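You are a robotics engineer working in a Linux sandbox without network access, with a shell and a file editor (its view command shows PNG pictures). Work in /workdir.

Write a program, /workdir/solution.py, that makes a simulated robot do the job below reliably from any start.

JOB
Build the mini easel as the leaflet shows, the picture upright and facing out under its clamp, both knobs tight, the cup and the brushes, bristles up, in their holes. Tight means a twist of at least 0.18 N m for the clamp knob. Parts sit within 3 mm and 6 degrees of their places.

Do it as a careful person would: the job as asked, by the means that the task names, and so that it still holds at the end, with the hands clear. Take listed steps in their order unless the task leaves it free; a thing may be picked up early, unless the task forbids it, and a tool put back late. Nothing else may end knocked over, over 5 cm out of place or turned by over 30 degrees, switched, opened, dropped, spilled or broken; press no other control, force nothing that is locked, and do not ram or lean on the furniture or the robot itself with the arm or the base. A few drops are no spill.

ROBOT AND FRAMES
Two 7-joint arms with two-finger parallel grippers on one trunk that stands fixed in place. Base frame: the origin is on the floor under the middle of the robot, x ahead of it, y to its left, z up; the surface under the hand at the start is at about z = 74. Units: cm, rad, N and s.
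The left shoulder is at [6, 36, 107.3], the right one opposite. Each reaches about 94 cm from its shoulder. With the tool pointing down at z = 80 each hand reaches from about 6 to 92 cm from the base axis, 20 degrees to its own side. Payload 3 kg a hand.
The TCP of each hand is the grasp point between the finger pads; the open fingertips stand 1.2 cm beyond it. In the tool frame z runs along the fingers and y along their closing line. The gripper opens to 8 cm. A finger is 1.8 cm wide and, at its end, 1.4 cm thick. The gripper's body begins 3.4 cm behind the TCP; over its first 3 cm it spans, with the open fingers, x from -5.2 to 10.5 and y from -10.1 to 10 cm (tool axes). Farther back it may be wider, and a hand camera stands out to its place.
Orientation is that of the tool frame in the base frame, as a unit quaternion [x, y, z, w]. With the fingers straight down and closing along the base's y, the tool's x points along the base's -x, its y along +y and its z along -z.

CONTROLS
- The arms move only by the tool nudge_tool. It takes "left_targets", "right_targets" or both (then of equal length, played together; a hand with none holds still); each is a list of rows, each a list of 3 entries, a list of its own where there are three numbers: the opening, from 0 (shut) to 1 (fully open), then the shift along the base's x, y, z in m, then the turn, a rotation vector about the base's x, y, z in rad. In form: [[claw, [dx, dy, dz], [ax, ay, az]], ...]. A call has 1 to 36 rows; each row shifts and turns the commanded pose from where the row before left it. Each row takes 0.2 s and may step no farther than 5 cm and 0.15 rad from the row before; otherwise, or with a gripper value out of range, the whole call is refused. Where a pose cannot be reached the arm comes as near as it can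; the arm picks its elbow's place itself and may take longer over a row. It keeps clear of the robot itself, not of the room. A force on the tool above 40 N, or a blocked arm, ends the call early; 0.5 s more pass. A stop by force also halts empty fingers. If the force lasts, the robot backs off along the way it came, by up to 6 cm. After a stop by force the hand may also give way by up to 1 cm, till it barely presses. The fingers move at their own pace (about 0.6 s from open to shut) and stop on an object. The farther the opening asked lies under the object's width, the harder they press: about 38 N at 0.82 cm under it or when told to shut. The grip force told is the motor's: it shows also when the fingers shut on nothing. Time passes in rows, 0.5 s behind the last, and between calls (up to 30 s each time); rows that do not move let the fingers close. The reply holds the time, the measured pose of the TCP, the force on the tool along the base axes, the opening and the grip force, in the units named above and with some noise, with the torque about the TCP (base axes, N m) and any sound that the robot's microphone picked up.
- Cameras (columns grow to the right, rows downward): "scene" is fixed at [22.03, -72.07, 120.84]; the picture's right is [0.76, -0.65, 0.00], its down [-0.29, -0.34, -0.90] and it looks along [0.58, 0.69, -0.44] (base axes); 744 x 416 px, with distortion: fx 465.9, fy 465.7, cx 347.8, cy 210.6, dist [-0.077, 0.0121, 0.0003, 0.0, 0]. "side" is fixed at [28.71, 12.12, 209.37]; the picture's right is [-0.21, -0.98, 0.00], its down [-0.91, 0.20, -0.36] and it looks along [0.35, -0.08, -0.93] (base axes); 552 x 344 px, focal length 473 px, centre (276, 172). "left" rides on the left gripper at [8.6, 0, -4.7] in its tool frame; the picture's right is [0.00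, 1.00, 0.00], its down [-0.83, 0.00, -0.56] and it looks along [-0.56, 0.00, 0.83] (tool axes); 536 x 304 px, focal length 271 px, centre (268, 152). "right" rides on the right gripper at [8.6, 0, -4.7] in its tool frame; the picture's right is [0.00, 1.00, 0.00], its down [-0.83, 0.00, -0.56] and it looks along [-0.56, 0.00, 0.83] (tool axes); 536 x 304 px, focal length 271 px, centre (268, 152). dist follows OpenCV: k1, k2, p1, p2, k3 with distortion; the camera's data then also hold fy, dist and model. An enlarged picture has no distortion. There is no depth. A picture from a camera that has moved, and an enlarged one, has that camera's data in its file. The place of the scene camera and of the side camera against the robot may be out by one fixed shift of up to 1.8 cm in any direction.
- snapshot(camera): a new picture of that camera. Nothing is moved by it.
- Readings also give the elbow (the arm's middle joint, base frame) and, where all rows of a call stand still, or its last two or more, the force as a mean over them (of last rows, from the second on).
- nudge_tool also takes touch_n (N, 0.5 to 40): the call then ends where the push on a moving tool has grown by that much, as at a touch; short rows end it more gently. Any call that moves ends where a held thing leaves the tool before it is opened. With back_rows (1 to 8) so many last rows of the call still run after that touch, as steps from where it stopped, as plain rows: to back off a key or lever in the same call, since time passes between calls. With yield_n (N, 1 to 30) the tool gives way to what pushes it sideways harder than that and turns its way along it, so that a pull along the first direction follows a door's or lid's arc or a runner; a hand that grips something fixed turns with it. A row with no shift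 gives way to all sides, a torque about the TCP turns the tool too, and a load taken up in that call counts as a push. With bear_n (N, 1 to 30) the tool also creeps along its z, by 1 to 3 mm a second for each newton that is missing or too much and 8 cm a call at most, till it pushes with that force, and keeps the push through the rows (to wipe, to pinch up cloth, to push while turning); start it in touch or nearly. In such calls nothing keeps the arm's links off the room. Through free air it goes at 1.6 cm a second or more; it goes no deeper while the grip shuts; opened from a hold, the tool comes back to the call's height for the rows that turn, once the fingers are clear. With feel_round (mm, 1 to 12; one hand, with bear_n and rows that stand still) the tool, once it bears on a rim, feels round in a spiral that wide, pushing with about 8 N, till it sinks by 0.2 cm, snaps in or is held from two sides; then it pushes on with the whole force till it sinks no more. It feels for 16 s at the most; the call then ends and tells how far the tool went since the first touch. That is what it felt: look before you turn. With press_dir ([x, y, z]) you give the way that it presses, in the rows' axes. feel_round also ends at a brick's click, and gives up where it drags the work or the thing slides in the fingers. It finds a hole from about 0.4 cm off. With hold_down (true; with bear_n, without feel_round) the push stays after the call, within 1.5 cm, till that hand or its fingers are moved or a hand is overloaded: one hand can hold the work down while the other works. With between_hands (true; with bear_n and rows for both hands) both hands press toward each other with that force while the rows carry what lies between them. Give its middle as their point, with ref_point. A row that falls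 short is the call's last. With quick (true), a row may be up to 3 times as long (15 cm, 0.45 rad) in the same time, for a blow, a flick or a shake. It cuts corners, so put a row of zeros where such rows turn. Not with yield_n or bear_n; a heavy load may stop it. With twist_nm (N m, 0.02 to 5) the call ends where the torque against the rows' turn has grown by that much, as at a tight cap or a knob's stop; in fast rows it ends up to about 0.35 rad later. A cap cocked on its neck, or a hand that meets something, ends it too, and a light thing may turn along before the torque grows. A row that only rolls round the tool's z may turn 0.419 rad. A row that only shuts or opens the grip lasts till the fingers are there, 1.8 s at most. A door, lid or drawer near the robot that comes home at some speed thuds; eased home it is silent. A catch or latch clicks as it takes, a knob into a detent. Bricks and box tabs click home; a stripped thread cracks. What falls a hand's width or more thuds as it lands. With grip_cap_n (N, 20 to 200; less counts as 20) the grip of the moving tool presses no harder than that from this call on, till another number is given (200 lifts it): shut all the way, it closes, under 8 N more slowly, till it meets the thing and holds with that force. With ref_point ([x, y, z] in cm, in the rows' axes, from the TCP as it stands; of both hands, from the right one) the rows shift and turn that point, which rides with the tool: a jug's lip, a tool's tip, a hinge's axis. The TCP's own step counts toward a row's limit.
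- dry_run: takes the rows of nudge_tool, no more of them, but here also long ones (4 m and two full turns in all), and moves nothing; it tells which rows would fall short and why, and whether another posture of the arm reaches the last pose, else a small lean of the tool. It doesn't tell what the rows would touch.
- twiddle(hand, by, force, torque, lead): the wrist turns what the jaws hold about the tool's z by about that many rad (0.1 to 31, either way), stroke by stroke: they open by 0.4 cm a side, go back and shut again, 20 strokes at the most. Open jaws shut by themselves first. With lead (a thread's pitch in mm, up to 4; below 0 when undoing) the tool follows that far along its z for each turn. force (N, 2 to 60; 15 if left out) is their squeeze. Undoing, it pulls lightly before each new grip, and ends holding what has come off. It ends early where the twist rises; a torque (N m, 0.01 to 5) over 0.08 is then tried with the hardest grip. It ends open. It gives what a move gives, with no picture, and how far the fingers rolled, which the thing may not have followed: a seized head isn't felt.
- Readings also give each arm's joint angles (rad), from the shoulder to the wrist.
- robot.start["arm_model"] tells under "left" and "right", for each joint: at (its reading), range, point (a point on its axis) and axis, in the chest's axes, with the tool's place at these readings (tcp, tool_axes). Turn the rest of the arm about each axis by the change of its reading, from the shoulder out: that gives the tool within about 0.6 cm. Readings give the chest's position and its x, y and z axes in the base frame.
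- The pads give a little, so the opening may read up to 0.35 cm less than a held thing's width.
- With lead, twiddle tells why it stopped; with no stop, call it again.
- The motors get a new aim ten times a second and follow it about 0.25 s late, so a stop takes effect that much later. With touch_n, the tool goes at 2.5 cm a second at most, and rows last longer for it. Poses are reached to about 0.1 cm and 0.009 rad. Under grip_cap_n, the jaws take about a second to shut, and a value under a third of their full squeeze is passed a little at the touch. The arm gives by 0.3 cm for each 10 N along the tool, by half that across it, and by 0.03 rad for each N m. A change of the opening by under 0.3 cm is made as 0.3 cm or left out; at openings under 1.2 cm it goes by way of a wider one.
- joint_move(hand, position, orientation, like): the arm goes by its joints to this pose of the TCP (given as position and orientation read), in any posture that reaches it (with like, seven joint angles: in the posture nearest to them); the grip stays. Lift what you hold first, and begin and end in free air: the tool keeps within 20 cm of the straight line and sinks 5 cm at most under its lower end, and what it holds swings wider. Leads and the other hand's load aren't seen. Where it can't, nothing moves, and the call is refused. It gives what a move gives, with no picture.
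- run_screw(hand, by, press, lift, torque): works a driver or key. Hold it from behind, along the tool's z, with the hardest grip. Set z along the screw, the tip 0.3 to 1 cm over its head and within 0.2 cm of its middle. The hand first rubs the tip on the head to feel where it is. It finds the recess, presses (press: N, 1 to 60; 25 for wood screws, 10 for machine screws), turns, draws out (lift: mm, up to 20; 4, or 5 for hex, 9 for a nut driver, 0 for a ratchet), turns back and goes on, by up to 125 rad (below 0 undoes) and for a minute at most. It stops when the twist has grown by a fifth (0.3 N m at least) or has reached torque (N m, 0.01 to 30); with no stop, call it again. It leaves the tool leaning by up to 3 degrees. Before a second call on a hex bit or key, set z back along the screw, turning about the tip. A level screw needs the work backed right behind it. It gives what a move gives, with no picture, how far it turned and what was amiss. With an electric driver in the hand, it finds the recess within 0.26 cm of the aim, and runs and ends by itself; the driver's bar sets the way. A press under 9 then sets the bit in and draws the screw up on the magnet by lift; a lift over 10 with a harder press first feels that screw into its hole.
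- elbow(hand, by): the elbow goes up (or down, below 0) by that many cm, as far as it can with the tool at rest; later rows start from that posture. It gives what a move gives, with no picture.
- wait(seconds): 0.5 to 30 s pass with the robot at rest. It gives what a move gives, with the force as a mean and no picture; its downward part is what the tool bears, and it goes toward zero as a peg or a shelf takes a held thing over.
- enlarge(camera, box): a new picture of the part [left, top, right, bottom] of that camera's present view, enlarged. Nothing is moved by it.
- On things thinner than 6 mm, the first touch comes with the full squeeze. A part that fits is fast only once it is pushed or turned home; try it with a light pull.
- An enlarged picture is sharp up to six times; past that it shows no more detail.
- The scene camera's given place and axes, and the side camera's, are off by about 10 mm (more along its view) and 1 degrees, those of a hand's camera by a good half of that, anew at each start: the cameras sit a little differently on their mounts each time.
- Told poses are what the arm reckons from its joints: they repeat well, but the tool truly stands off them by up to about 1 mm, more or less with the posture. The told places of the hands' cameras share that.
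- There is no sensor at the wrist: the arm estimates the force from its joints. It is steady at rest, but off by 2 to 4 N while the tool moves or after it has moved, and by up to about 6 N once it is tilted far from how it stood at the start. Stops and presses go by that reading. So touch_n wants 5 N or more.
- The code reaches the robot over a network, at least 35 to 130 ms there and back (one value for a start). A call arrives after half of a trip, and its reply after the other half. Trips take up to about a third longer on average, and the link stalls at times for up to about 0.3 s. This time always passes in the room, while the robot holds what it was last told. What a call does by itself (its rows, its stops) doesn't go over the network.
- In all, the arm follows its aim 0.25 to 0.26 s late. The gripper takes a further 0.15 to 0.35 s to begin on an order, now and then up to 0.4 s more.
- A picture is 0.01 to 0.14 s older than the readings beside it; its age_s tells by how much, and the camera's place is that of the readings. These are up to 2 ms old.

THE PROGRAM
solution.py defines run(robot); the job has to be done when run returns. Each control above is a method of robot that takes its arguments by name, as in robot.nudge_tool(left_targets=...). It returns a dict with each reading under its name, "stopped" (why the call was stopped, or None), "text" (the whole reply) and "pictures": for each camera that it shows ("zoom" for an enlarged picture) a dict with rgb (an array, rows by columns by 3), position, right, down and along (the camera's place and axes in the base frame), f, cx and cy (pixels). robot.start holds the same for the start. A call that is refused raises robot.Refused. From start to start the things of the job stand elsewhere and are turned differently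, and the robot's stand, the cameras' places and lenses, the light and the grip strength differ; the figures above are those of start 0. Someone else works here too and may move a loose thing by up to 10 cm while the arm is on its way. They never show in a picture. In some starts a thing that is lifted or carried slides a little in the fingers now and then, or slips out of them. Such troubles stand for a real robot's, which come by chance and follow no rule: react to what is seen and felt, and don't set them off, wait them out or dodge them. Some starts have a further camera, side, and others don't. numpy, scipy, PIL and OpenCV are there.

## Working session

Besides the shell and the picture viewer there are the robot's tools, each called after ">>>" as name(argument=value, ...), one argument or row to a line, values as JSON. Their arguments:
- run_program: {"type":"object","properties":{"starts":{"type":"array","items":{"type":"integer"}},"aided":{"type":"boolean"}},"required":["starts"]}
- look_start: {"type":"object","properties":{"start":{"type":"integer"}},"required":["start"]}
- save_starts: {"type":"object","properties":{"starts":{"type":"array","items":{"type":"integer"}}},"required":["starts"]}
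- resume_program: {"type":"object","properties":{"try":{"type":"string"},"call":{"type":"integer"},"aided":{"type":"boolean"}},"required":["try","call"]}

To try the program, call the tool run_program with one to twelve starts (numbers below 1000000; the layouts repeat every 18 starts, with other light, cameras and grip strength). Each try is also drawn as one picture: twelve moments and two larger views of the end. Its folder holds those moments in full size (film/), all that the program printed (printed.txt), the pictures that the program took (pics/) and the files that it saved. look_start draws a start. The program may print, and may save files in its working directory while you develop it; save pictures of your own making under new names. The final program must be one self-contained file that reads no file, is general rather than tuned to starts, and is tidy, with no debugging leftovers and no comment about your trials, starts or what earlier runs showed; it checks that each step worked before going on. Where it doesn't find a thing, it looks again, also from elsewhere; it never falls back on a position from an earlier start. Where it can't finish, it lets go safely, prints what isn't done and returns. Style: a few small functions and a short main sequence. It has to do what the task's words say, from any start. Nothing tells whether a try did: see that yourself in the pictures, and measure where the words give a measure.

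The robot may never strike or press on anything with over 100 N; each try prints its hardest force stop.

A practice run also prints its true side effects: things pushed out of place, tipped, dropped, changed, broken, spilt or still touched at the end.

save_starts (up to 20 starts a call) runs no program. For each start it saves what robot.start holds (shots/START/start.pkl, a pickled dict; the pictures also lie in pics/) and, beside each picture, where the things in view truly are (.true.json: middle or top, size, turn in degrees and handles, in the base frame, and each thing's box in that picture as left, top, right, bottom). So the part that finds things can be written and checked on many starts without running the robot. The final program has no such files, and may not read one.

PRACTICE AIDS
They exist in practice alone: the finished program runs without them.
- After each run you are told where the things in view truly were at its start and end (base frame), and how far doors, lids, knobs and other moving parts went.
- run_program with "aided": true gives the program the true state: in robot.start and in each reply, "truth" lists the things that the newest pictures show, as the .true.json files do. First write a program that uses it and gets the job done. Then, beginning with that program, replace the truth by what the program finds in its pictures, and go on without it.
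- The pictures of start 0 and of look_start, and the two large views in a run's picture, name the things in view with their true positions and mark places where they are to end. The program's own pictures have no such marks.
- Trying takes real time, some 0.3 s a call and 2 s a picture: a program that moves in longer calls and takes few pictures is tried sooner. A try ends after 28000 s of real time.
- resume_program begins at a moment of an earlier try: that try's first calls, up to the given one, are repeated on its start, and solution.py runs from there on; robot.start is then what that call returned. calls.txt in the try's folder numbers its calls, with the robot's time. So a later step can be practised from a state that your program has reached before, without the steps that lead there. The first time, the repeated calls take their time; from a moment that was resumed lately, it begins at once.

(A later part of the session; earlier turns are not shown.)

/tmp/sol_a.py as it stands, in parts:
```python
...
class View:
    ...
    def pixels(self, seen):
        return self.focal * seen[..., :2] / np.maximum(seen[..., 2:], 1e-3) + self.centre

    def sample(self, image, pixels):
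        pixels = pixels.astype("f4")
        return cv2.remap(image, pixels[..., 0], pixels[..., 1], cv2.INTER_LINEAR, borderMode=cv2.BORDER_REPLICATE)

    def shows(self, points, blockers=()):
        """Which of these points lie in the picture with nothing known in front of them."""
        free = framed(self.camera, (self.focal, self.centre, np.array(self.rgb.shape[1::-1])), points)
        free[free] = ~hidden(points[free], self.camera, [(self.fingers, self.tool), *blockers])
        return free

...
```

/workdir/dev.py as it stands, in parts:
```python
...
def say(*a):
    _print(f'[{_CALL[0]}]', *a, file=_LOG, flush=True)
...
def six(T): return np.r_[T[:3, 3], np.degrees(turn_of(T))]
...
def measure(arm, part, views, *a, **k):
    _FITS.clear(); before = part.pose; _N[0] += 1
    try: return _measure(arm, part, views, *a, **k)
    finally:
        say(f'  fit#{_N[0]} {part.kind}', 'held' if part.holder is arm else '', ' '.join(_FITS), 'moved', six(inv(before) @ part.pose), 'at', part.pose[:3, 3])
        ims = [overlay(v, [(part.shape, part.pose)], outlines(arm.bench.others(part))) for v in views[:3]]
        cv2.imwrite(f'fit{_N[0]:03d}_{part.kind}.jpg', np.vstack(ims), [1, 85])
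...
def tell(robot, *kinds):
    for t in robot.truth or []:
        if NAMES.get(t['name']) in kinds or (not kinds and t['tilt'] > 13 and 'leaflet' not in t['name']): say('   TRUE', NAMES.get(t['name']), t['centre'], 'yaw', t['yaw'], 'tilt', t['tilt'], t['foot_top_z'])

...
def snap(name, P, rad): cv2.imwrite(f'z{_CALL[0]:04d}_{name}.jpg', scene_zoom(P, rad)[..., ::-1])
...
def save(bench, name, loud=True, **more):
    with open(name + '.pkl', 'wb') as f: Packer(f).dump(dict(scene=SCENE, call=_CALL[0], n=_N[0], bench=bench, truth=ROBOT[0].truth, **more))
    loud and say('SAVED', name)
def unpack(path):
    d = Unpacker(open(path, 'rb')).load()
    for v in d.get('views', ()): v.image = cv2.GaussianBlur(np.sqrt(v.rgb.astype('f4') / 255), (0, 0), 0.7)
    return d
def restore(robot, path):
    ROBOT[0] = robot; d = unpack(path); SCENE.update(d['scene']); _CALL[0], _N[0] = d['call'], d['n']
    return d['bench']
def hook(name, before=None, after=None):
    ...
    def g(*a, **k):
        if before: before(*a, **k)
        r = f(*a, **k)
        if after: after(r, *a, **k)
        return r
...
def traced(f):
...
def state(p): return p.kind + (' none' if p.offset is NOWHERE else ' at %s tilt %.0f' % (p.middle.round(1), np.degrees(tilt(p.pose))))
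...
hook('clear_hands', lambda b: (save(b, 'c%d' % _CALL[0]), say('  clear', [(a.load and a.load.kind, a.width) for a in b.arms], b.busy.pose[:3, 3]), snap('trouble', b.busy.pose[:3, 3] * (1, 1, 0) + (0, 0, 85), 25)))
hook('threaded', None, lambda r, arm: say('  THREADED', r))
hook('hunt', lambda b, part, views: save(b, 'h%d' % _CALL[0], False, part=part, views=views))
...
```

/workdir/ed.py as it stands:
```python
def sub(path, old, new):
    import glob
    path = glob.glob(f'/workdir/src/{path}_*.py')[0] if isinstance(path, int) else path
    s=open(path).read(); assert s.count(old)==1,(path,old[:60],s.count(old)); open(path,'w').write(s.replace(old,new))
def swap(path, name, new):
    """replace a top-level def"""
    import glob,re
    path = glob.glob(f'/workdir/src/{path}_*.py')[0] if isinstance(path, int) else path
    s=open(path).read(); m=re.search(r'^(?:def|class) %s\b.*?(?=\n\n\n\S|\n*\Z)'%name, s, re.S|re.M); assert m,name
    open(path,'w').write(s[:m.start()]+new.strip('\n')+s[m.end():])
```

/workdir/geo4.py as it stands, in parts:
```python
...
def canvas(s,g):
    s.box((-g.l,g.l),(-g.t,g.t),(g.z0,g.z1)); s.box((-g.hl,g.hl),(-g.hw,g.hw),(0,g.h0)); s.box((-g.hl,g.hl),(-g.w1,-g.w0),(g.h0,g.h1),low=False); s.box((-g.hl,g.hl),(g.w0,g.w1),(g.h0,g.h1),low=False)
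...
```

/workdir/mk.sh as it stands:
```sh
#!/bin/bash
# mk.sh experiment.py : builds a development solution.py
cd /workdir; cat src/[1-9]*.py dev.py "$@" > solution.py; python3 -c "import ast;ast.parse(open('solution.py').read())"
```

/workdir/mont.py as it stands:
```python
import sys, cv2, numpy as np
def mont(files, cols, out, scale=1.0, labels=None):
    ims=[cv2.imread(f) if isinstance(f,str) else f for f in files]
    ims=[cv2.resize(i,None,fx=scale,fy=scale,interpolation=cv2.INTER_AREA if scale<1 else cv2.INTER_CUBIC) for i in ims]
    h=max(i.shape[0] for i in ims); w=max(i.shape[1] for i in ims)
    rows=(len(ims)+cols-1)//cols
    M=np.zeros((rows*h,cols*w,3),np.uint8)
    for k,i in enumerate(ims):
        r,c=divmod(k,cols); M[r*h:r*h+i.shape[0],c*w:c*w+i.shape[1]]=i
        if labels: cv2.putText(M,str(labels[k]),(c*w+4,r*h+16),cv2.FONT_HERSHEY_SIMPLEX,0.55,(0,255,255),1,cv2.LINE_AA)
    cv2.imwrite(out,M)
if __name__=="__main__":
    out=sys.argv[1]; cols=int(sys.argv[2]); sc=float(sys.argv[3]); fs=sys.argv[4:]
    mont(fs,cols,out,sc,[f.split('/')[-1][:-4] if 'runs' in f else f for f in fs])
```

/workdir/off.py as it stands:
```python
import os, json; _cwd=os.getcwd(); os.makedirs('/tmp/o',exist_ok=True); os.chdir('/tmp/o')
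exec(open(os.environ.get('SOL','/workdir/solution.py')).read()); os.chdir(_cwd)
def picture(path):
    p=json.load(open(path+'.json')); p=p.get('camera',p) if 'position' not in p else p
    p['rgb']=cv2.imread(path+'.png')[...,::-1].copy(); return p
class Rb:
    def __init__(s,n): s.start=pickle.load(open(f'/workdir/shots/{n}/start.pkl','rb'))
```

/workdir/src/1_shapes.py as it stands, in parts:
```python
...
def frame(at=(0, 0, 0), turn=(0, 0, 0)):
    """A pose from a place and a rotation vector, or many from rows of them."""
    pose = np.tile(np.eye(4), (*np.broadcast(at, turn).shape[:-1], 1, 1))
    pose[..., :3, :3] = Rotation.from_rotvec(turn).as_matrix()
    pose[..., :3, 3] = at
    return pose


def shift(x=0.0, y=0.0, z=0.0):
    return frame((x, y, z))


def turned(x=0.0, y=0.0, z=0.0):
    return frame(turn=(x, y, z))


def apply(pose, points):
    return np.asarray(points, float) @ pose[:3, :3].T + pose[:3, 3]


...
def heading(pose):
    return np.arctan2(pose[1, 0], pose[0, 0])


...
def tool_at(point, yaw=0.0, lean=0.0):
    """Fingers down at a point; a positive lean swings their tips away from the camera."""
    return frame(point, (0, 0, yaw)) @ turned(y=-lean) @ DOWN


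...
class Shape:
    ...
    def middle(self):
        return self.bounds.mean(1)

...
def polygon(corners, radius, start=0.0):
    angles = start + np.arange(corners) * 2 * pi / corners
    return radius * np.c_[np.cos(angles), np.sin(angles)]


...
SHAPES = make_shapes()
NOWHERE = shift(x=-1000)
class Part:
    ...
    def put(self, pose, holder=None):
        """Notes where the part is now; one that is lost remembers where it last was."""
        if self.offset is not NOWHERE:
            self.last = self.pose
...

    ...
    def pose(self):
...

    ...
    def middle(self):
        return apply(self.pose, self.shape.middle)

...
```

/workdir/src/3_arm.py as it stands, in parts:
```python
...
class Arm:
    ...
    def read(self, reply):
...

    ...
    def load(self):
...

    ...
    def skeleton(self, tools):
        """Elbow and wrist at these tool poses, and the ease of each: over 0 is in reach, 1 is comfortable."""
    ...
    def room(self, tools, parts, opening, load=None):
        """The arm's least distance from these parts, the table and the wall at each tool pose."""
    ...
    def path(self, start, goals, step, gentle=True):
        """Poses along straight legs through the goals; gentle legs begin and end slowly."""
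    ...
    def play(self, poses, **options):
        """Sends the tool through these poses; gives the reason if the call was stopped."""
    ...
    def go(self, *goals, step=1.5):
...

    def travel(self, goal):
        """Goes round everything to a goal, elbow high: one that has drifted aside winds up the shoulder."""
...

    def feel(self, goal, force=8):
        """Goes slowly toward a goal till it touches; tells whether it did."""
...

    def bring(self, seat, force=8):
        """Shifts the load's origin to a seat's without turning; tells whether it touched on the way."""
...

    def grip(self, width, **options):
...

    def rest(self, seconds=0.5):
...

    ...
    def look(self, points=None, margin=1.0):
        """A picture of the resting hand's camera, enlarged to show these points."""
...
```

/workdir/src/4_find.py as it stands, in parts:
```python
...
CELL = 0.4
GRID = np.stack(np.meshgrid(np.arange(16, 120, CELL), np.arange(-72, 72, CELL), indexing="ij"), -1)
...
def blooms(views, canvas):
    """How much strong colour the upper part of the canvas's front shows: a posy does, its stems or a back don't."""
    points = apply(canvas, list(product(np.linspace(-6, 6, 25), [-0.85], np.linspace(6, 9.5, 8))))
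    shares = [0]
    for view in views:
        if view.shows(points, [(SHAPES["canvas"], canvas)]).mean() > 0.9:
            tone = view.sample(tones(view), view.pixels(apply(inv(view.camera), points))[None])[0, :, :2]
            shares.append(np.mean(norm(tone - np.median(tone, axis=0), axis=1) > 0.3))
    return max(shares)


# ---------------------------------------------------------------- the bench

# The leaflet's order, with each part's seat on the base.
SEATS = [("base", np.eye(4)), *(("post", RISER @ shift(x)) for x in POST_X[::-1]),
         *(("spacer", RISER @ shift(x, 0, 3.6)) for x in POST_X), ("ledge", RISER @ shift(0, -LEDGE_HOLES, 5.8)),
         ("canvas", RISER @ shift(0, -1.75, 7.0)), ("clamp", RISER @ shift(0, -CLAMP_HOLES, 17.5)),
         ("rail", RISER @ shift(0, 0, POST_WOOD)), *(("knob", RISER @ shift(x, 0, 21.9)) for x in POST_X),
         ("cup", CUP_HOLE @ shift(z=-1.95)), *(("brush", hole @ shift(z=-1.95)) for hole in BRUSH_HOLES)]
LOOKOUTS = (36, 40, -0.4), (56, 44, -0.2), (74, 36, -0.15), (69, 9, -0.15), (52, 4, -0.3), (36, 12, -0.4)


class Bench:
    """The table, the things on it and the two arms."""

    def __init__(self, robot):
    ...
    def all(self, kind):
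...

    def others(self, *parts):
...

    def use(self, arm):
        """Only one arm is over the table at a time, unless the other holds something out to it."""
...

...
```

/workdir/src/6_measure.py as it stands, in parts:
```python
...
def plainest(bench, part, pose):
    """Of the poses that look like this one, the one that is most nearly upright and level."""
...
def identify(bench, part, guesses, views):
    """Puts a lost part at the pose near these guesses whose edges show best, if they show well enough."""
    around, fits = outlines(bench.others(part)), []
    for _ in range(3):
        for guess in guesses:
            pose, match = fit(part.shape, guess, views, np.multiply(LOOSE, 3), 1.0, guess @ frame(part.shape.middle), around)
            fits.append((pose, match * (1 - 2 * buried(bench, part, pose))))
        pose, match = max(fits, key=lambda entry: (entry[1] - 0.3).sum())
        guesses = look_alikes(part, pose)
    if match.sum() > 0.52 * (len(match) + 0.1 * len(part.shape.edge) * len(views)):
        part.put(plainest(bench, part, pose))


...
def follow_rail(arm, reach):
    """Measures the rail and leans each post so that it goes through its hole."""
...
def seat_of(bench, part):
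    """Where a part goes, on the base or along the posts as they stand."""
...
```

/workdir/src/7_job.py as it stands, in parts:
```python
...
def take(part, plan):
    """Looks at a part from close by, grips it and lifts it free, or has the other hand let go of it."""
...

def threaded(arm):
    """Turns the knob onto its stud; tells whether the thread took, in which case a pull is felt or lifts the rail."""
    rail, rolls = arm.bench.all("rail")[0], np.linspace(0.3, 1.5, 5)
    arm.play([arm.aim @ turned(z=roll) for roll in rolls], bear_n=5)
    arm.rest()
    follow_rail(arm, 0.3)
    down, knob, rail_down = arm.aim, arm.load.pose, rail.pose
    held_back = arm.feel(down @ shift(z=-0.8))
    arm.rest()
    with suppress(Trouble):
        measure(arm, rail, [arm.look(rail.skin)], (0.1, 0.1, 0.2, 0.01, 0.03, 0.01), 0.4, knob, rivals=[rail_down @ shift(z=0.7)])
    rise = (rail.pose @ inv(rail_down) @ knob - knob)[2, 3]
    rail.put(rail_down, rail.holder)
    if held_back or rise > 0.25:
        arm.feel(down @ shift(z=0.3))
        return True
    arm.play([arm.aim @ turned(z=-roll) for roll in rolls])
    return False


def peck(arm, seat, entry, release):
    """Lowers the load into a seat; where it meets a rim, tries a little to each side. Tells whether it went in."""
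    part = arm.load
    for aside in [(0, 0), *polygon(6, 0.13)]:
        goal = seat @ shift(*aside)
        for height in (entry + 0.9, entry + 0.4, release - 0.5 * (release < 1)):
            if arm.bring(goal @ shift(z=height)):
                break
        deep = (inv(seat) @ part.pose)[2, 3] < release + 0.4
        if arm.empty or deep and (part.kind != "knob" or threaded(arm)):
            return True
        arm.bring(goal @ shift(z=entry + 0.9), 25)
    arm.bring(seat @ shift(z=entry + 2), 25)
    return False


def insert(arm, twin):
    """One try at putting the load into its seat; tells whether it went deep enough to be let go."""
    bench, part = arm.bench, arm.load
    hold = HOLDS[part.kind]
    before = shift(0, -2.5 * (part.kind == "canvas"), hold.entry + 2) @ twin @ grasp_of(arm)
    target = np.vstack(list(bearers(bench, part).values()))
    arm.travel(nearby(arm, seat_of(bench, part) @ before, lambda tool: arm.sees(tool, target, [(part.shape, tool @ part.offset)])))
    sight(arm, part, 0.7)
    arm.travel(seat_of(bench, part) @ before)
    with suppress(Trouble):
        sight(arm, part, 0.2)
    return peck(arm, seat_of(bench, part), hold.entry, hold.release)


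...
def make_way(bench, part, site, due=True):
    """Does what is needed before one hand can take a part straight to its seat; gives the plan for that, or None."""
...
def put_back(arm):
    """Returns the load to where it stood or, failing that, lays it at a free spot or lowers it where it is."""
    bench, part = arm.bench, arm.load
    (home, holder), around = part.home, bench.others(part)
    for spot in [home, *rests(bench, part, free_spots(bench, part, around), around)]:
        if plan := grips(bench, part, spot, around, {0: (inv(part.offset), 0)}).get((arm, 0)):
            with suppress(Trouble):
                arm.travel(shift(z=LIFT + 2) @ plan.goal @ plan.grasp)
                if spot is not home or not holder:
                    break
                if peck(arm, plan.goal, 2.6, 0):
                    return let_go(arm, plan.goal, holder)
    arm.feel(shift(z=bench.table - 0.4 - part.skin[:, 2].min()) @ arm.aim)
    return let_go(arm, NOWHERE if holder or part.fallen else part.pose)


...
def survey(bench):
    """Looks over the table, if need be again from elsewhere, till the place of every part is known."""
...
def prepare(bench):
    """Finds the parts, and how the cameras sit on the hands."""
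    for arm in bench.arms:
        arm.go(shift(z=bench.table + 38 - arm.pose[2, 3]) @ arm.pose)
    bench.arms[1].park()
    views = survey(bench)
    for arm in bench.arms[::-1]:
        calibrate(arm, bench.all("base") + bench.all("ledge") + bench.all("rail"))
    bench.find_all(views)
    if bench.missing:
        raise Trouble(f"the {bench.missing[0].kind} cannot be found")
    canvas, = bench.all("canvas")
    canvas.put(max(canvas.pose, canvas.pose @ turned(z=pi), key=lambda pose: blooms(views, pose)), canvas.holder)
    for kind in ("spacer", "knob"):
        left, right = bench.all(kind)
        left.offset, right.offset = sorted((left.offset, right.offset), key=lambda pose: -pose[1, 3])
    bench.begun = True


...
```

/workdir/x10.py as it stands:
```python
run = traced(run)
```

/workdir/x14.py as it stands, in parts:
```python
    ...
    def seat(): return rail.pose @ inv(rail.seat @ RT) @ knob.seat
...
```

View /workdir/view/a.png

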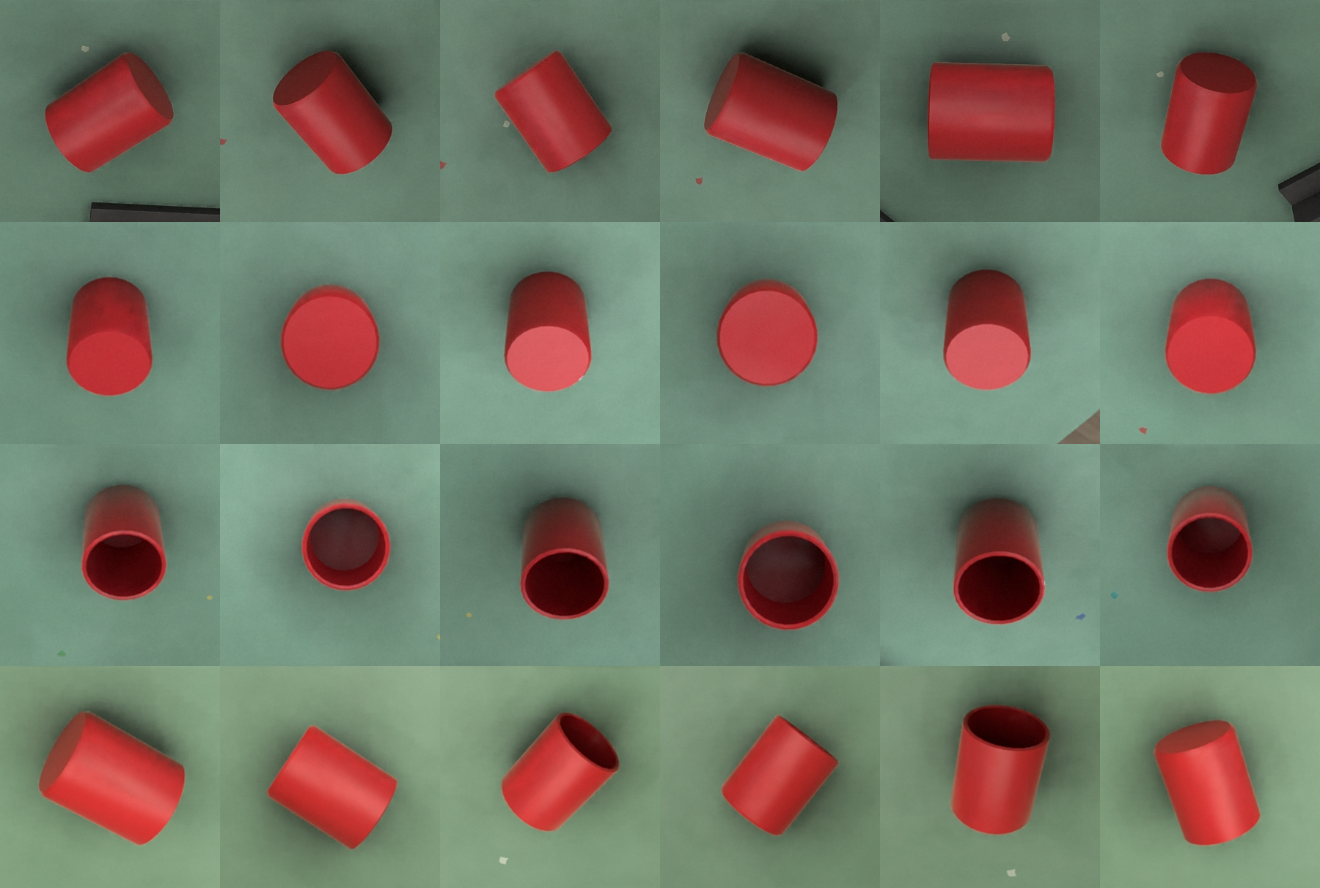

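```bash
cd /workdir && python3 - <<'E'
from ed import *
sub(4,'''    return max(shares)
''','''    return max(shares)


def hollow(views, cup):
    """How much the views speak for the cup's mouth being at this end: it is dark within a bright rim."""
    rings = apply(cup, [np.c_[polygon(24, radius), np.full(24, 4.8)] for radius in (1.3, 1.8, 1.9, 2.0)])
    reds = [view.sample(view.image, view.pixels(apply(inv(view.camera), rings)))[..., 0]
            for view in views if view.shows(rings[0], [(SHAPES["cup"], cup)]).all()]
    return sum(np.median(red[1:].max(0) / red[0]) - 1.1 for red in reds)


def right_way_round(part, pose, views):
    """Of the poses with the same outline, the one that the part's looks speak for."""
    looks = dict(canvas=blooms, cup=hollow).get(part.kind, lambda *_: 0)
    flips = frame(part.shape.middle, pi * np.eye(4, 3, -1)) @ frame(-part.shape.middle)
    return max(pose @ flips, key=lambda flipped: looks(views, flipped))
''')
sub(6,"        part.put(plainest(bench, part, pose))","        part.put(plainest(bench, part, right_way_round(part, pose, views)))")
sub(7,"canvas.put(max(canvas.pose, canvas.pose @ turned(z=pi), key=lambda pose: blooms(views, pose)), canvas.holder)","canvas.put(right_way_round(canvas, canvas.pose, views), canvas.holder)")
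E
./mk.sh x10.py; cat > /tmp/t.py <<'E'
exec(open('off.py').read())
for f in ('043_start6/i1786','043_start6/i1882','043_start6/i513','043_start2/i210','043_start6/i210','043_start6/i310','043_start6/i413','043_start2/i354','043_start0/i286'):
    d=unpack(f'runs/{f}.pkl'); p=d['part']; print(f,state(p),'%.2f %.2f'%tuple(hollow(d['views'],p.pose@x) for x in (np.eye(4),frame((0,0,4.8),(pi,0,0)))),[t['tilt'] for t in d['truth'] if 'cup' in t['name']])
E
python3 /tmp/t.py; awk -F'[][]' '$2>=775 && $2<=935' runs/043_start2/log.txt | grep -v "SAVED\|tips" | sed 's/  */ /g' | cut -c1-150 | head -75
```

```text
043_start6/i1786 cup at [ 55.3 -16.9  76. ] tilt 90 -0.44 0.00 [90]
043_start6/i1882 cup at [ 44.1 -11.9  76.4] tilt 0 -0.70 0.00 [180]
043_start6/i513 cup at [ 53.5 -35.3  76.4] tilt 0 3.13 0.00 [0]
043_start2/i210 cup at [43.5 55.7 75.9] tilt 89 0.32 -0.32 [90]
043_start6/i210 cup at [ 47.2 -29.9  76. ] tilt 90 0.88 0.00 [90]
043_start6/i310 cup at [ 41.1 -24.7  76.3] tilt 179 0.00 -0.53 [180]
043_start6/i413 cup at [ 53.8 -35.2  76. ] tilt 90 0.06 -0.10 [90]
043_start2/i354 cup at [ 42.6 -39.   76.4] tilt 0 3.05 0.00 [0]
043_start0/i286 cup at [ 57.9 -52.   76.4] tilt 0 2.94 0.00 [0]
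[777] fit#81 knob 0.93/56 moved [-0.07 -0.29 0. -0. -0. -2.85] at [ 58.07 -39.92 74. ]
[781] width 2.7 F [ 0.7 -2.9 -0.8]
[785] fit#82 knob held 0.96/88 0.10/-36 0.25/-10 0.05/-48 0.06/-39 0.01/-42 moved [-0.05 -0.04 0.1 0.01 -0.09 -0.02] at [ 50.03 -35.98 80.08]
[789] fit#83 base 0.92/210 moved [ 0.01 0.06 0.05 -0. -0. -0.05] at [58.2 4.14 74.05]
[790] fit#84 rail 0.90/44 moved [ 0.01 -0.02 0.01 0. -0.03 0.56] at [64.8 4.18 96.09]
[791] fit#85 post 0.85/14 moved [ 0.01 -0. 0. -0.1 -0.3 -0. ] at [60.96 -1.87 75.74]
[794] fit#86 base 0.93/206 moved [-0.02 -0. -0.02 0. -0. 0.01] at [58.2 4.16 74.03]
[795] fit#87 rail 0.92/45 moved [ 0.01 -0.01 0.01 0. -0.03 0.09] at [64.79 4.19 96.08]
[796] fit#88 post 0.85/14 moved [ 0.01 -0. 0. -0.08 -0.3 -0. ] at [60.97 -1.85 75.74]
[798] bring [ 0.02 -0.02 0.05 -0.29 0.2 179.9 ] F [-0.3 0.3 0.3]
[800] bring [ 0. 0.03 -0. -0.29 0.2 179.9 ] F [ 0.4 -1.3 1.1]
[802] bring [ -0. -0.03 0.46 -0.03 -0.06 179.91] F [ 2.4 -2.5 6.2]
[805] fit#89 rail 0.93/51 moved [ 0.02 0.03 0.01 -0.01 -0. 0.13] at [64.82 4.17 96.09]
[808] fit#90 rail 0.93/52 0.04/-16 moved [-0.08 -0.03 0.18 0.04 -0.25 0.45] at [64.83 4.25 96.27]
[809] THREADED False
[811] bring [ 0.02 -0.02 0.16 -0.3 0.46 179.98] F [ 0.2 -0.9 -0.8]
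[813] bring [ -0.04 -0.04 -0.06 -0.3 0.46 179.98] F [ 1.1 -0.6 0.8]
[815] bring [ -0.03 0.03 0.09 -0.3 0.46 179.98] F [ 0.6 -0.7 1.2]
[817] bring TOUCH [ 0.08 0.04 0.58 -0.3 0.46 179.98] F [ 1.1 -1.7 1. ]
[820] fit#91 rail 0.78/41 moved [ 0.06 -0. 0.01 -0.01 0.03 -1.36] at [64.82 4.11 96.1 ]
[823] fit#92 rail 0.46/15 0.59/27 0.94/61 0.96/62 moved [ 0.19 0.09 0.13 -0.13 -0.67 0.72] at [64.93 3.92 96.2 ]
[824] THREADED False
[826] bring [ 0.05 -0.04 0.06 -0.16 0.07 179.91] F [ 0.3 -1.6 -1.7]
[828] bring [ -0.01 -0.03 0.01 -0.16 0.07 179.91] F [ 0.7 -0.3 0.4]
[830] bring [ -0.01 0.05 0.01 -0.16 0.07 179.91] F [ 0.4 -0.5 0.5]
[832] bring TOUCH [ -0.05 -0.01 0.6 -0.16 0.07 179.91] F [ 1.1 -0.1 1.9]
[835] fit#93 rail 0.83/48 moved [ 0.2 0.05 0.01 -0.01 -0.01 0.81] at [64.87 3.92 96.1 ]
[838] fit#94 rail 0.97/66 0.16/-12 moved [ 0.05 0.04 0.1 -0.4 -0.1 -0.06] at [64.93 3.86 96.19]
[839] THREADED False
[841] bring [ -0.01 0.03 -0.01 -0.3 -0.3 179.98] F [ 1.2 -0.7 -2.4]
[843] bring [ -0.01 0.02 -0.03 -0.3 -0.3 179.98] F [ 0.4 -0.6 -2. ]
[845] bring [ 0.04 -0.04 0.04 -0.3 -0.3 179.98] F [ 0.5 0.9 -0.3]
[847] bring TOUCH [ -0.01 0.02 0.59 -0.3 -0.3 179.98] F [2.3 0.9 0.7]
[850] fit#95 rail 0.90/54 moved [ 0.08 -0.07 0.01 -0.01 -0.01 -0.17] at [64.8 3.83 96.12]
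[853] fit#96 rail 0.96/64 0.74/43 moved [ 0.01 0.12 0.12 -0.42 -0.07 -0.13] at [64.94 3.83 96.22]
[854] THREADED False
[856] bring [ -0.04 -0. -0.02 -0.16 0.07 179.91] F [ 0.6 0.9 -0.6]
[858] bring [ 0.03 -0.01 0.01 -0.16 0.07 179.91] F [ 2.2 -0.3 0.5]
[860] bring [ -0.04 -0.01 0.02 -0.16 0.07 179.91] F [ 2.1 -0.2 0.1]
[862] bring TOUCH [ 0.03 -0.02 0.6 -0.03 -0.31 179.91] F [ 1.3 -0.6 0.1]
[865] fit#97 rail 0.92/58 moved [ 0.05 -0.04 0.01 0.01 0.01 -0.77] at [64.76 3.78 96.14]
[868] fit#98 rail 0.74/44 0.66/36 moved [-0. 0.08 0.2 0.32 -0.08 0.13] at [64.88 3.78 96.32]
[869] THREADED False
[871] bring [ -0.01 -0.08 -0.06 0.23 -0.05 179.85] F [ 1.7 -0.7 1.3]
[873] bring [ -0.02 0.11 0.08 0.23 -0.05 179.85] F [ 1.4 -0.6 1.1]
[875] bring [ 0.05 -0.08 -0.05 0.23 -0.05 179.85] F [1.4 0.2 1.2]
[877] bring TOUCH [ 0.06 0. 0.58 -0.02 -0.05 179.83] F [1.5 0.1 0.7]
[880] fit#99 rail 0.94/59 moved [ 0.05 -0. 0.01 0.01 0.02 -0.34] at [64.76 3.73 96.15]
[883] fit#100 rail 0.74/44 0.65/34 moved [ 0.02 0.06 0.17 -0.29 -0.21 0.16] at [64.85 3.71 96.3 ]
[884] THREADED False
[886] bring [ -0. 0.01 0.03 -0.16 -0.69 179.9 ] F [ 1.1 -1.4 0.2]
[888] bring [ -0.05 -0. -0. -0.16 -0.69 179.9 ] F [ 0.6 -0.2 0.7]
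[890] bring [ 0.03 0.04 -0.06 -0.16 -0.69 179.9 ] F [1.6 0.8 1.9]
[892] bring [ -0.04 0. 0.57 -0.16 -1.2 179.9 ] F [ 1.5 -0.7 9.3]
[895] fit#101 rail 0.95/60 moved [ 0.01 0.02 0.01 -0. 0.01 0.03] at [64.79 3.72 96.15]
[898] fit#102 rail 0.86/56 0.68/37 moved [ 0.02 0.07 0.08 -0.77 -0.33 0.05] at [64.87 3.7 96.22]
[899] THREADED False
[901] bring [ 0.03 0.04 0.02 -0.02 -0.3 179.83] F [-0.6 -0.4 -1.1]
[903] bring [ -0.03 -0.04 -0.03 -0.02 -0.3 179.83] F [ 2.4 -0.4 -0.6]
[907] fit#103 knob held 0.88/78 0.23/-11 0.27/-6 0.16/-27 0.07/-43 0.02/-42 moved [-0.03 -0. 0.01 0.01 0. -0.02] at [ 53.43 -1.83 108. ]
[910] fit#104 base 0.94/212 moved [ 0.27 0.11 0.02 0. -0. -0.72] at [58.31 3.89 74.05]
[911] fit#105 rail 0.41/8 0.84/39 moved [-0.41 0. 0.01 0.05 -0.03 1.53] at [64.91 3.78 96.17]
[912] fit#106 post 0.94/17 moved [ 0. -0. 0. -0.16 -0.24 -0. ] at [61.02 -2.16 75.81]
[915] fit#107 base 0.94/211 moved [ 0.01 0.02 -0.02 0. -0. -0.01] at [58.33 3.88 74.03]
[916] fit#108 rail 0.90/44 moved [ 0. -0.01 -0. 0. 0.01 0.01] at [64.92 3.77 96.15]
[917] fit#109 post 0.88/15 moved [ 0. -0. 0. -0.16 -0.25 -0. ] at [61.04 -2.17 75.8 ]
[919] bring [ -0.04 0.07 -0.02 0.15 0.4 179.76] F [ 0.6 -0.4 0.7]
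[921] bring [ 0.02 -0.04 -0.01 0.15 0.4 179.76] F [ 1.4 -1.9 0.5]
[923] bring [ 0.03 -0.03 0.4 0.4 0.14 179.78] F [ 2.7 -1. 6.6]
[926] fit#110 rail 0.97/56 moved [ 0.03 -0.01 -0.01 -0.03 0.01 -0.25] at [64.9 3.74 96.14]
[929] fit#111 rail 0.94/53 0.97/55 moved [-0.08 0.05 0.45 -0.14 -0.14 0.29] at [65.04 3.82 96.57]
[930] THREADED True
[931] > twiddle {'hand': 'right', 'by': 31, 'torque': 0.3, 'lead': 1.0} ['fingers rolled: 17.104', 'strokes: 6']
[932] > twiddle {'hand': 'right', 'by': 31, 'torque': 0.3, 'lead': 1.0} ['fingers rolled: 15.708', 'strokes: 6']
[933] > twiddle {'hand': 'right', 'by': 31, 'torque': 0.3, 'lead': 1.0} the twist at the wrist rose to the torque asked for ['fingers rolled: 4.608', 
```

```bash
cd /workdir && python3 mont.py view/a.png 3 0.55 runs/043_start2/fit{089,090,093,094,110,111}_rail.jpg; grep -h -B1 "THREADED True" runs/04[23]_start*/log.txt | grep "fit#" | sed 's/.*moved//;s/  */ /g' | cut -c1-50 | tr '\n' ';'
```

```text
 [-0.01 -0. 0.33 -0.61 -1.8 -1.05] at [65.09 -7.79; [0.02 0. 0.3 0.56 1.87 0.8 ] at [64.81 4.19 96.32; [-0.08 0.05 0.45 -0.14 -0.14 0.29] at [65.04 3.82; [ 0.01 -0.1 0.42 -0.1 -1.44 0.79] at [64.78 -4.09; [0. 0.04 0.46 0.78 0.65 0.39] at [64.7 -4.01 96.5; [0.06 0.12 0.46 0.49 1.98 1.02] at [64.77 -0.02 9; [-0.01 -0.15 0.42 -0.53 -0.28 0.34] at [64.56 -0.; [0.02 0.07 0.74 0.11 0.61 0.07] at [64.93 7.89 96; [ 0.02 0.05 0.71 -0.11 0.02 -0.13] at [64.85 7.9 ;
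```

View /workdir/view/a.png

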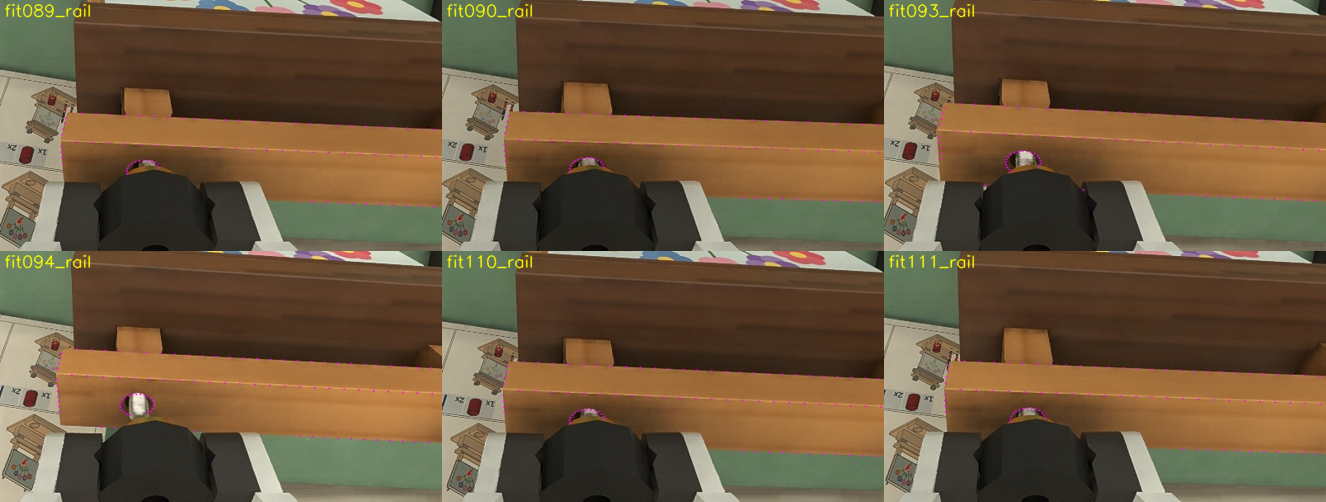

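```bash
cd /workdir && python3 - <<'E'
from ed import *
swap(7,'threaded','''def threaded(arm):
    """Turns the knob onto its stud; tells whether the thread took, in which case a pull is felt or lifts the rail."""
    rail, rolls = arm.bench.all("rail")[0], np.linspace(0.3, 1.5, 5)
    arm.play([arm.aim @ turned(z=roll) for roll in rolls], bear_n=5)
    arm.rest()
    follow_rail(arm, 0.3)
    down, knob, rail_down = arm.aim, arm.load.pose, rail.pose
    held_back = arm.feel(down @ shift(z=-1.0))
    arm.rest()
    lift = (arm.load.pose - knob)[2, 3]
    with suppress(Trouble):
        measure(arm, rail, [arm.look(rail.skin)], (0.1, 0.1, 0.2, 0.01, 0.03, 0.01), 0.4, knob, rivals=[rail_down @ shift(z=lift)])
    rise = (rail.pose @ inv(rail_down) @ knob - knob)[2, 3]
    rail.put(rail_down, rail.holder)
    if held_back or rise > 0.45 * lift:
        arm.feel(down @ shift(z=0.3))
        return True
    arm.play([arm.aim @ turned(z=-roll) for roll in rolls])
    return False''')
swap(7,'peck','''def peck(arm, seat, entry, release):
    """Lowers the load to where seat() tells; at a rim, tries a little to each side. Tells whether it went in."""
    part = arm.load
    for aside in [(0, 0), *polygon(6, 0.13)]:
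        goal = seat() @ shift(*aside)
        for height in (entry + 0.9, entry + 0.4, release - 0.5 * (release < 1)):
            if arm.bring(goal @ shift(z=height)):
                break
        deep = (inv(goal) @ part.pose)[2, 3] < release + 0.4
        if arm.empty or deep and (part.kind != "knob" or threaded(arm)):
            return True
        arm.bring(goal @ shift(z=entry + 0.9), 25)
    arm.bring(seat() @ shift(z=entry + 2), 25)
    return False''')
sub(7,"return peck(arm, seat_of(bench, part), hold.entry, hold.release)","return peck(arm, lambda: seat_of(bench, part), hold.entry, hold.release)")
sub(7,"if peck(arm, plan.goal, 2.6, 0):","if peck(arm, plan.goal.copy, 2.6, 0):")
sub('dev.py',"hook('threaded', None, lambda r, arm: say('  THREADED', r))","hook('threaded', None, lambda r, arm: say('  THREADED', r))")
sub('dev.py',"        if after: after(r, *a, **k)","        if after: after(r, *a, **k)") if False else None
E
sed -i 's/if peck(arm, plan.goal.copy, 2.6, 0):/if peck(arm, lambda: plan.goal, 2.6, 0):/' src/7_job.py
ls runs/043_start4/s*.pkl; cat > x18.py <<'E'

# drop the canvas, find it, try a corner pinch
def run(robot):
    b = restore(robot, '/workdir/runs/043_start4/' + PK)
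    part = b.all('canvas')[0]
    plan = make_way(b, part, b.base.pose); arm = plan.arm
    take(part, plan)
    spot = frame((52, -42, b.table + 3), (0, 0, heading(part.pose)))
    arm.travel(spot @ turned(x=0.2) @ inv(part.offset)); arm.grip(3); arm.go(arm.aim @ shift(z=-7)); part.put(NOWHERE)
    survey(b); tell(robot, 'canvas'); say(state(part), six(part.pose)); save(b, 'canvas')
run = traced(run)
E
PK=$(basename runs/043_start4/s6_*.pkl); sed -i "1s/.*/PK = '$PK'/" x18.py; ./mk.sh x18.py; echo $PK
```

```text
runs/043_start4/s0.pkl
runs/043_start4/s10_565.pkl
runs/043_start4/s11_615.pkl
runs/043_start4/s12_648.pkl
runs/043_start4/s13_684.pkl
runs/043_start4/s1_222.pkl
runs/043_start4/s2_256.pkl
runs/043_start4/s3_289.pkl
runs/043_start4/s4_324.pkl
runs/043_start4/s5_363.pkl
runs/043_start4/s6_402.pkl
runs/043_start4/s7_441.pkl
runs/043_start4/s8_479.pkl
runs/043_start4/s9_515.pkl
s6_402.pkl
```

>>> resume_program(
  try="runs/043_start4",
  call=402,
  aided=true,
)

```text
start 4: the program ran to its end; ended at 903 s after 143 calls; force stops 0; side effects: none; picture: runs/044_start4/film.png
truly, at the start (base frame, cm): easel base middle [66.8, 2.5, 76.7], turned 103.0 degrees; easel post middle [71.4, 32.6, 85.7], turned -121.0 degrees; spacer block middle [45.3, 7.3, 75.1], turned 28.0 degrees; stubby brush middle [66.0, 23.5, 81.1], turned -121.0 degrees; easel post middle [68.6, 27.8, 85.7], turned -121.0 degrees; spacer block middle [55.5, 28.5, 75.1], turned 43.0 degrees; stubby brush middle [63.7, 19.7, 81.1], turned -121.0 degrees; canvas ledge middle [47.0, 39.5, 74.9], turned 153.0 degrees; posy canvas middle [65.8, -28.1, 80.1], turned -92.0 degrees; canvas clamp middle [50.6, -27.6, 74.8], turned -5.0 degrees; top rail middle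 [38.7, -8.8, 74.6], turned 83.0 degrees; dipping cup middle [49.3, 17.5, 76.4], turned -116.0 degrees; clamp knob middle [51.9, -10.3, 74.9], turned 95.0 degrees; clamp knob middle [43.5, 25.4, 74.9], turned -54.0 degrees; canvas holder middle [65.8, -28.1, 75.3], turned -92.0 degrees; parts holder middle [67.6, 26.1, 75.5], turned -121.0 degrees
truly, at the end (base frame, cm): easel base middle [58.0, -4.0, 76.7], turned -90.0 degrees; easel post middle [62.7, -10.0, 86.8], turned 0.0 degrees; spacer block middle [61.6, -10.1, 80.2], turned -90.0 degrees; stubby brush middle [66.0, 23.5, 81.1], turned -121.0 degrees; easel post middle [62.8, 2.0, 86.8], turned 180.0 degrees; spacer block middle [61.6, 2.0, 80.2], turned 90.0 degrees; stubby brush middle [63.7, 19.7, 81.1], turned -121.0 degrees; canvas ledge middle [61.0, -4.0, 82.4], turned -90.0 degrees; posy canvas middle [52.3, -42.4, 74.8], turned -78.0 degrees; canvas clamp middle [50.6, -27.6, 74.8], turned -5.0 degrees; top rail middle [38.7, -8.8, 74.6], turned 83.0 degrees; dipping cup middle [49.3, 17.5, 76.4], turned -116.0 degrees; clamp knob middle [41.9, -46.6, 75.2], turned 115.0 degrees; clamp knob middle [43.5, 25.4, 74.9], turned -54.0 degrees; canvas holder middle [65.8, -28.1, 75.3], turned -92.0 degrees; easel leaflet middle [87.4, -34.2, 87.3], turned -97.0 degrees
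```

```bash
cd /workdir && cut -c1-200 runs/044_start4/log.txt | grep -v "^.*found" | tail -12; ls runs/044_start4/*.jpg runs/044_start4/*.pkl; python3 mont.py view/a.png 2 0.8 runs/044_start4/i*_canvas.jpg $(ls runs/044_start4/film/* | tail -1)
```

```text
[402] TAKE canvas right merit 0.57 from [ 65.63 -28.05] tilt 0 to [60.13 -4.06 82.84] tilt 10 tool z [-0.  0. -1.] [-0.17 -0.   -0.98]
[410]   fit#39 canvas  0.94/93 moved [-0.1   0.21 -0.    0.03 -0.1   0.58] at [ 65.84 -27.95  74.6 ]
[414]   width 1.55 F [ 0.6 -1.2  0. ]
[494] INSPECT 1 guesses 6 views [49.36 17.68 76.4 ] -> cup at [49.2 17.6 76.4] tilt 0 [([49.3, 17.5, 76.4], 0)] fits 0.81/413 0.18/-96
[521] INSPECT 20 guesses 6 views [ 41.94 -46.68  75.39] -> knob at [ 41.9 -46.7  75.2] tilt 47 [([41.9, -46.6, 75.2], 47)] fits 0.53/188 0.28/-18
[545] INSPECT 30 guesses 6 views [ 52.45 -42.52  74.83] -> canvas at [ 52.3 -42.4  74.8] tilt 90 [([52.3, -42.4, 74.8], 90)] fits 0.48/196 0.45/169
[545]    TRUE canvas [52.3, -42.4, 74.8] yaw -78.0 tilt 90 [74.0, 75.6]
[545] canvas at [ 52.3 -42.4  74.8] tilt 90 [ 46.94 -43.61  74.84 -74.79  59.95 -60.15]
[545] SAVED canvas
runs/044_start4/canvas.pkl
runs/044_start4/fit039_canvas.jpg
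runs/044_start4/h470.pkl
runs/044_start4/h494.pkl
runs/044_start4/h521.pkl
runs/044_start4/i0494_cup.jpg
runs/044_start4/i0521_knob.jpg
runs/044_start4/i0545_canvas.jpg
runs/044_start4/i494.pkl
runs/044_start4/i521.pkl
runs/044_start4/i545.pkl
runs/044_start4/t402.pkl
```

View /workdir/view/a.png

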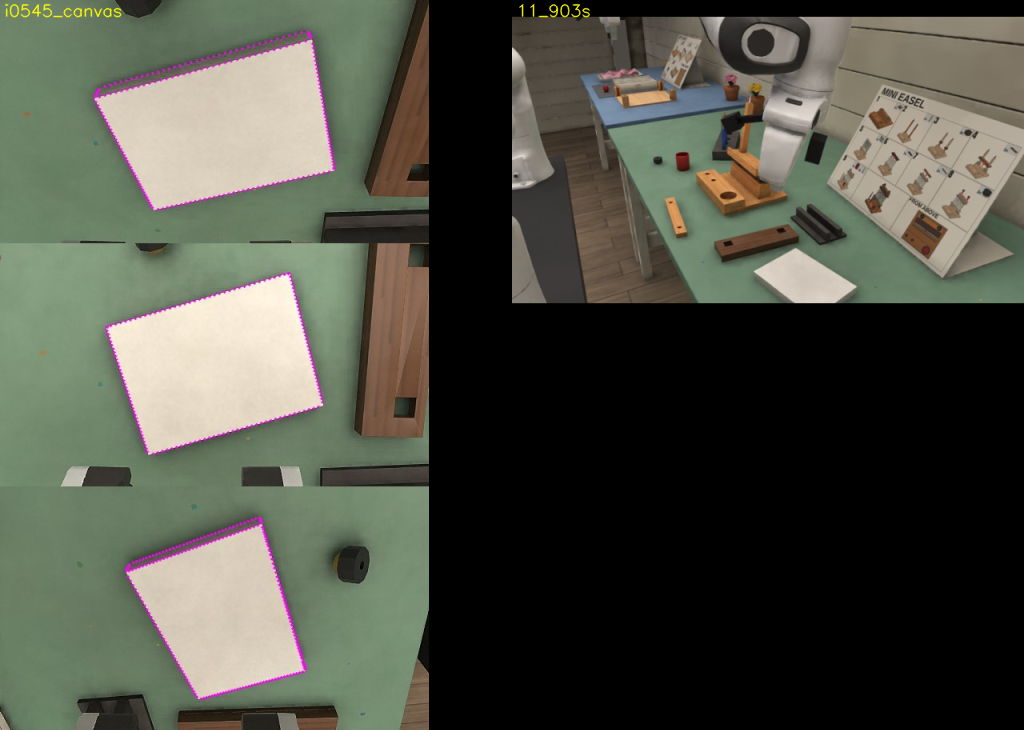

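```bash
cd /workdir && cat > x19.py <<'E'

def flat(part):
    """frame on the table at the middle of a lying canvas, x along its long side"""
    return frame((*part.middle[:2], part.middle[2] - 0.8), (0, 0, heading(part.pose)))
def run(robot):
    b = restore(robot, '/workdir/runs/044_start4/canvas.pkl')
    part = b.all('canvas')[0]; arm = b.arms[1]; b.use(arm)
    F = flat(part); say(six(F))
    opts = []
    for sx, sy, flip in product((1, -1), (1, -1), (0, pi)):
        t = F @ tool_at((sx * (7.5 - 2.0 * .707), sy * (5.5 - 2.0 * .707), 1.4), np.arctan2(sy, sx) + flip)
        opts.append((min(arm.room([t], b.others(part), 8)[0], 3) + min(arm.skeleton(t[None])[2][0], 1), t))
    t = max(opts, key=lambda o: o[0])[1]; say([round(o[0], 1) for o in opts], six(t))
    arm.grip(8); arm.travel(t @ shift(z=-8)); arm.go(t @ shift(z=-2)); arm.feel(t)
    arm.grip(0); say('width', arm.width); arm.rest(); say('width', arm.width); arm.rest(2); say('width', arm.width)
    snap('pinch', part.middle, 15)
    say(arm.play(arm.path(arm.aim, [shift(z=8) @ arm.aim], 0.7)), 'width', arm.width); snap('lift', part.middle, 15)
    arm.rest(5); say('width', arm.width); arm.look(); tell(robot, 'canvas')
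run = traced(run)
E
./mk.sh x19.py
```

```text
(no output)
```

>>> resume_program(
  try="runs/044_start4",
  call=545,
  aided=true,
)

```text
start 4: the program ran to its end; ended at 928 s after 14 calls; force stops 0; side effects: none; picture: runs/045_start4/film.png
truly, at the start (base frame, cm): easel base middle [66.8, 2.5, 76.7], turned 103.0 degrees; easel post middle [71.4, 32.6, 85.7], turned -121.0 degrees; spacer block middle [45.3, 7.3, 75.1], turned 28.0 degrees; stubby brush middle [66.0, 23.5, 81.1], turned -121.0 degrees; easel post middle [68.6, 27.8, 85.7], turned -121.0 degrees; spacer block middle [55.5, 28.5, 75.1], turned 43.0 degrees; stubby brush middle [63.7, 19.7, 81.1], turned -121.0 degrees; canvas ledge middle [47.0, 39.5, 74.9], turned 153.0 degrees; posy canvas middle [65.8, -28.1, 80.1], turned -92.0 degrees; canvas clamp middle [50.6, -27.6, 74.8], turned -5.0 degrees; top rail middle [38.7, -8.8, 74.6], turned 83.0 degrees; dipping cup middle [49.3, 17.5, 76.4], turned -116.0 degrees; clamp knob middle [51.9, -10.3, 74.9], turned 95.0 degrees; clamp knob middle [43.5, 25.4, 74.9], turned -54.0 degrees; canvas holder middle [65.8, -28.1, 75.3], turned -92.0 degrees; parts holder middle [67.6, 26.1, 75.5], turned -121.0 degrees
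truly, at the end (base frame, cm): easel base middle [58.0, -4.0, 76.7], turned -90.0 degrees; easel post middle [62.7, -10.0, 86.8], turned 0.0 degrees; spacer block middle [61.6, -10.1, 80.2], turned -90.0 degrees; stubby brush middle [66.0, 23.5, 81.1], turned -121.0 degrees; easel post middle [62.8, 2.0, 86.8], turned 180.0 degrees; spacer block middle [61.6, 2.0, 80.2], turned 90.0 degrees; stubby brush middle [63.7, 19.7, 81.1], turned -121.0 degrees; canvas ledge middle [61.0, -4.0, 82.4], turned -90.0 degrees; posy canvas middle [49.8, -40.4, 74.8], turned -79.0 degrees; canvas clamp middle [50.6, -27.6, 74.8], turned -5.0 degrees; top rail middle [38.7, -8.8, 74.6], turned 83.0 degrees; dipping cup middle [49.3, 17.5, 76.4], turned -116.0 degrees; clamp knob middle [41.9, -46.6, 75.2], turned 115.0 degrees; clamp knob middle [43.5, 25.4, 74.9], turned -54.0 degrees; canvas holder middle [65.8, -28.1, 75.3], turned -92.0 degrees; easel leaflet middle [87.4, -34.2, 87.3], turned -97.0 degrees
```

```bash
cd /workdir && cut -c1-200 runs/045_start4/log.txt; python3 mont.py view/a.png 2 0.8 runs/045_start4/z*.jpg
```

```text
[545] [ 52.32 -42.43  74.04   0.     0.   -77.57]
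[545] [np.float64(4.0), np.float64(4.0), np.float64(-1.1), np.float64(1.4), np.float64(2.3), np.float64(-1.7), np.float64(2.2), np.float64(2.2)] [ 57.62 -47.49  75.44  50.47 172.78   0.  ]
[552] width 0.0
[553] width 0.0
[554] width 0.0
[556] None width 0.0
[558] width 0.0
[559]    TRUE canvas [49.8, -40.4, 74.8] yaw -79.0 tilt 90 [74.0, 75.6]
```

```bash
cd /workdir; cat > /tmp/t.py <<'E'
exec(open('off.py').read())
ims=[]
for n in range(18,36):
    f=pickle.load(open(f'runs/found{n}.pkl','rb')); bare=f['bare']
    im=cv2.cvtColor(np.clip(bare*25+(bare>0)*60,0,255).astype('u1'),cv2.COLOR_GRAY2BGR)
    b=[k for k,_ in SEATS]+['rack','stand','leaflet']
    for k,p in zip(b,f['poses']):
        if p[0,3]<-500: continue
        for u in ((apply(p,SHAPES[k].skin)[:,:2]-GRID[0,0])/CELL).astype(int): cv2.circle(im,(int(u[1]),int(u[0])),1,(0,0,255) if k in('stand','canvas') else (255,0,0),-1)
    ims.append(cv2.resize(im[::-1,::-1],None,fx=.6,fy=.6,interpolation=cv2.INTER_AREA))
    P=GRID[bare>0]; print(n,'x %.0f..%.0f y %.0f..%.0f'%(P[:,0].min(),P[:,0].max(),P[:,1].min(),P[:,1].max()),end=' | ')
cv2.imwrite('view/a.png',np.vstack([np.hstack(ims[i:i+6]) for i in (0,6,12)]))
E
python3 /tmp/t.py
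```

```text
18 x 44..114 y -66..72 | 19 x 40..110 y -69..65 | 20 x 25..94 y -59..72 | 21 x 34..104 y -72..59 | 22 x 35..105 y -64..70 | 23 x 40..110 y -54..72 | 24 x 36..105 y -55..72 | 25 x 40..110 y -68..65 | 26 x 35..104 y -69..64 | 27 x 40..110 y -59..72 | 28 x 40..110 y -72..59 | 29 x 35..104 y -64..70 | 30 x 26..96 y -70..66 | 31 x 40..110 y -59..72 | 32 x 45..115 y -59..72 | 33 x 30..100 y -64..69 | 34 x 40..110 y -58..72 | 35 x 30..100 y -63..69 | 
```

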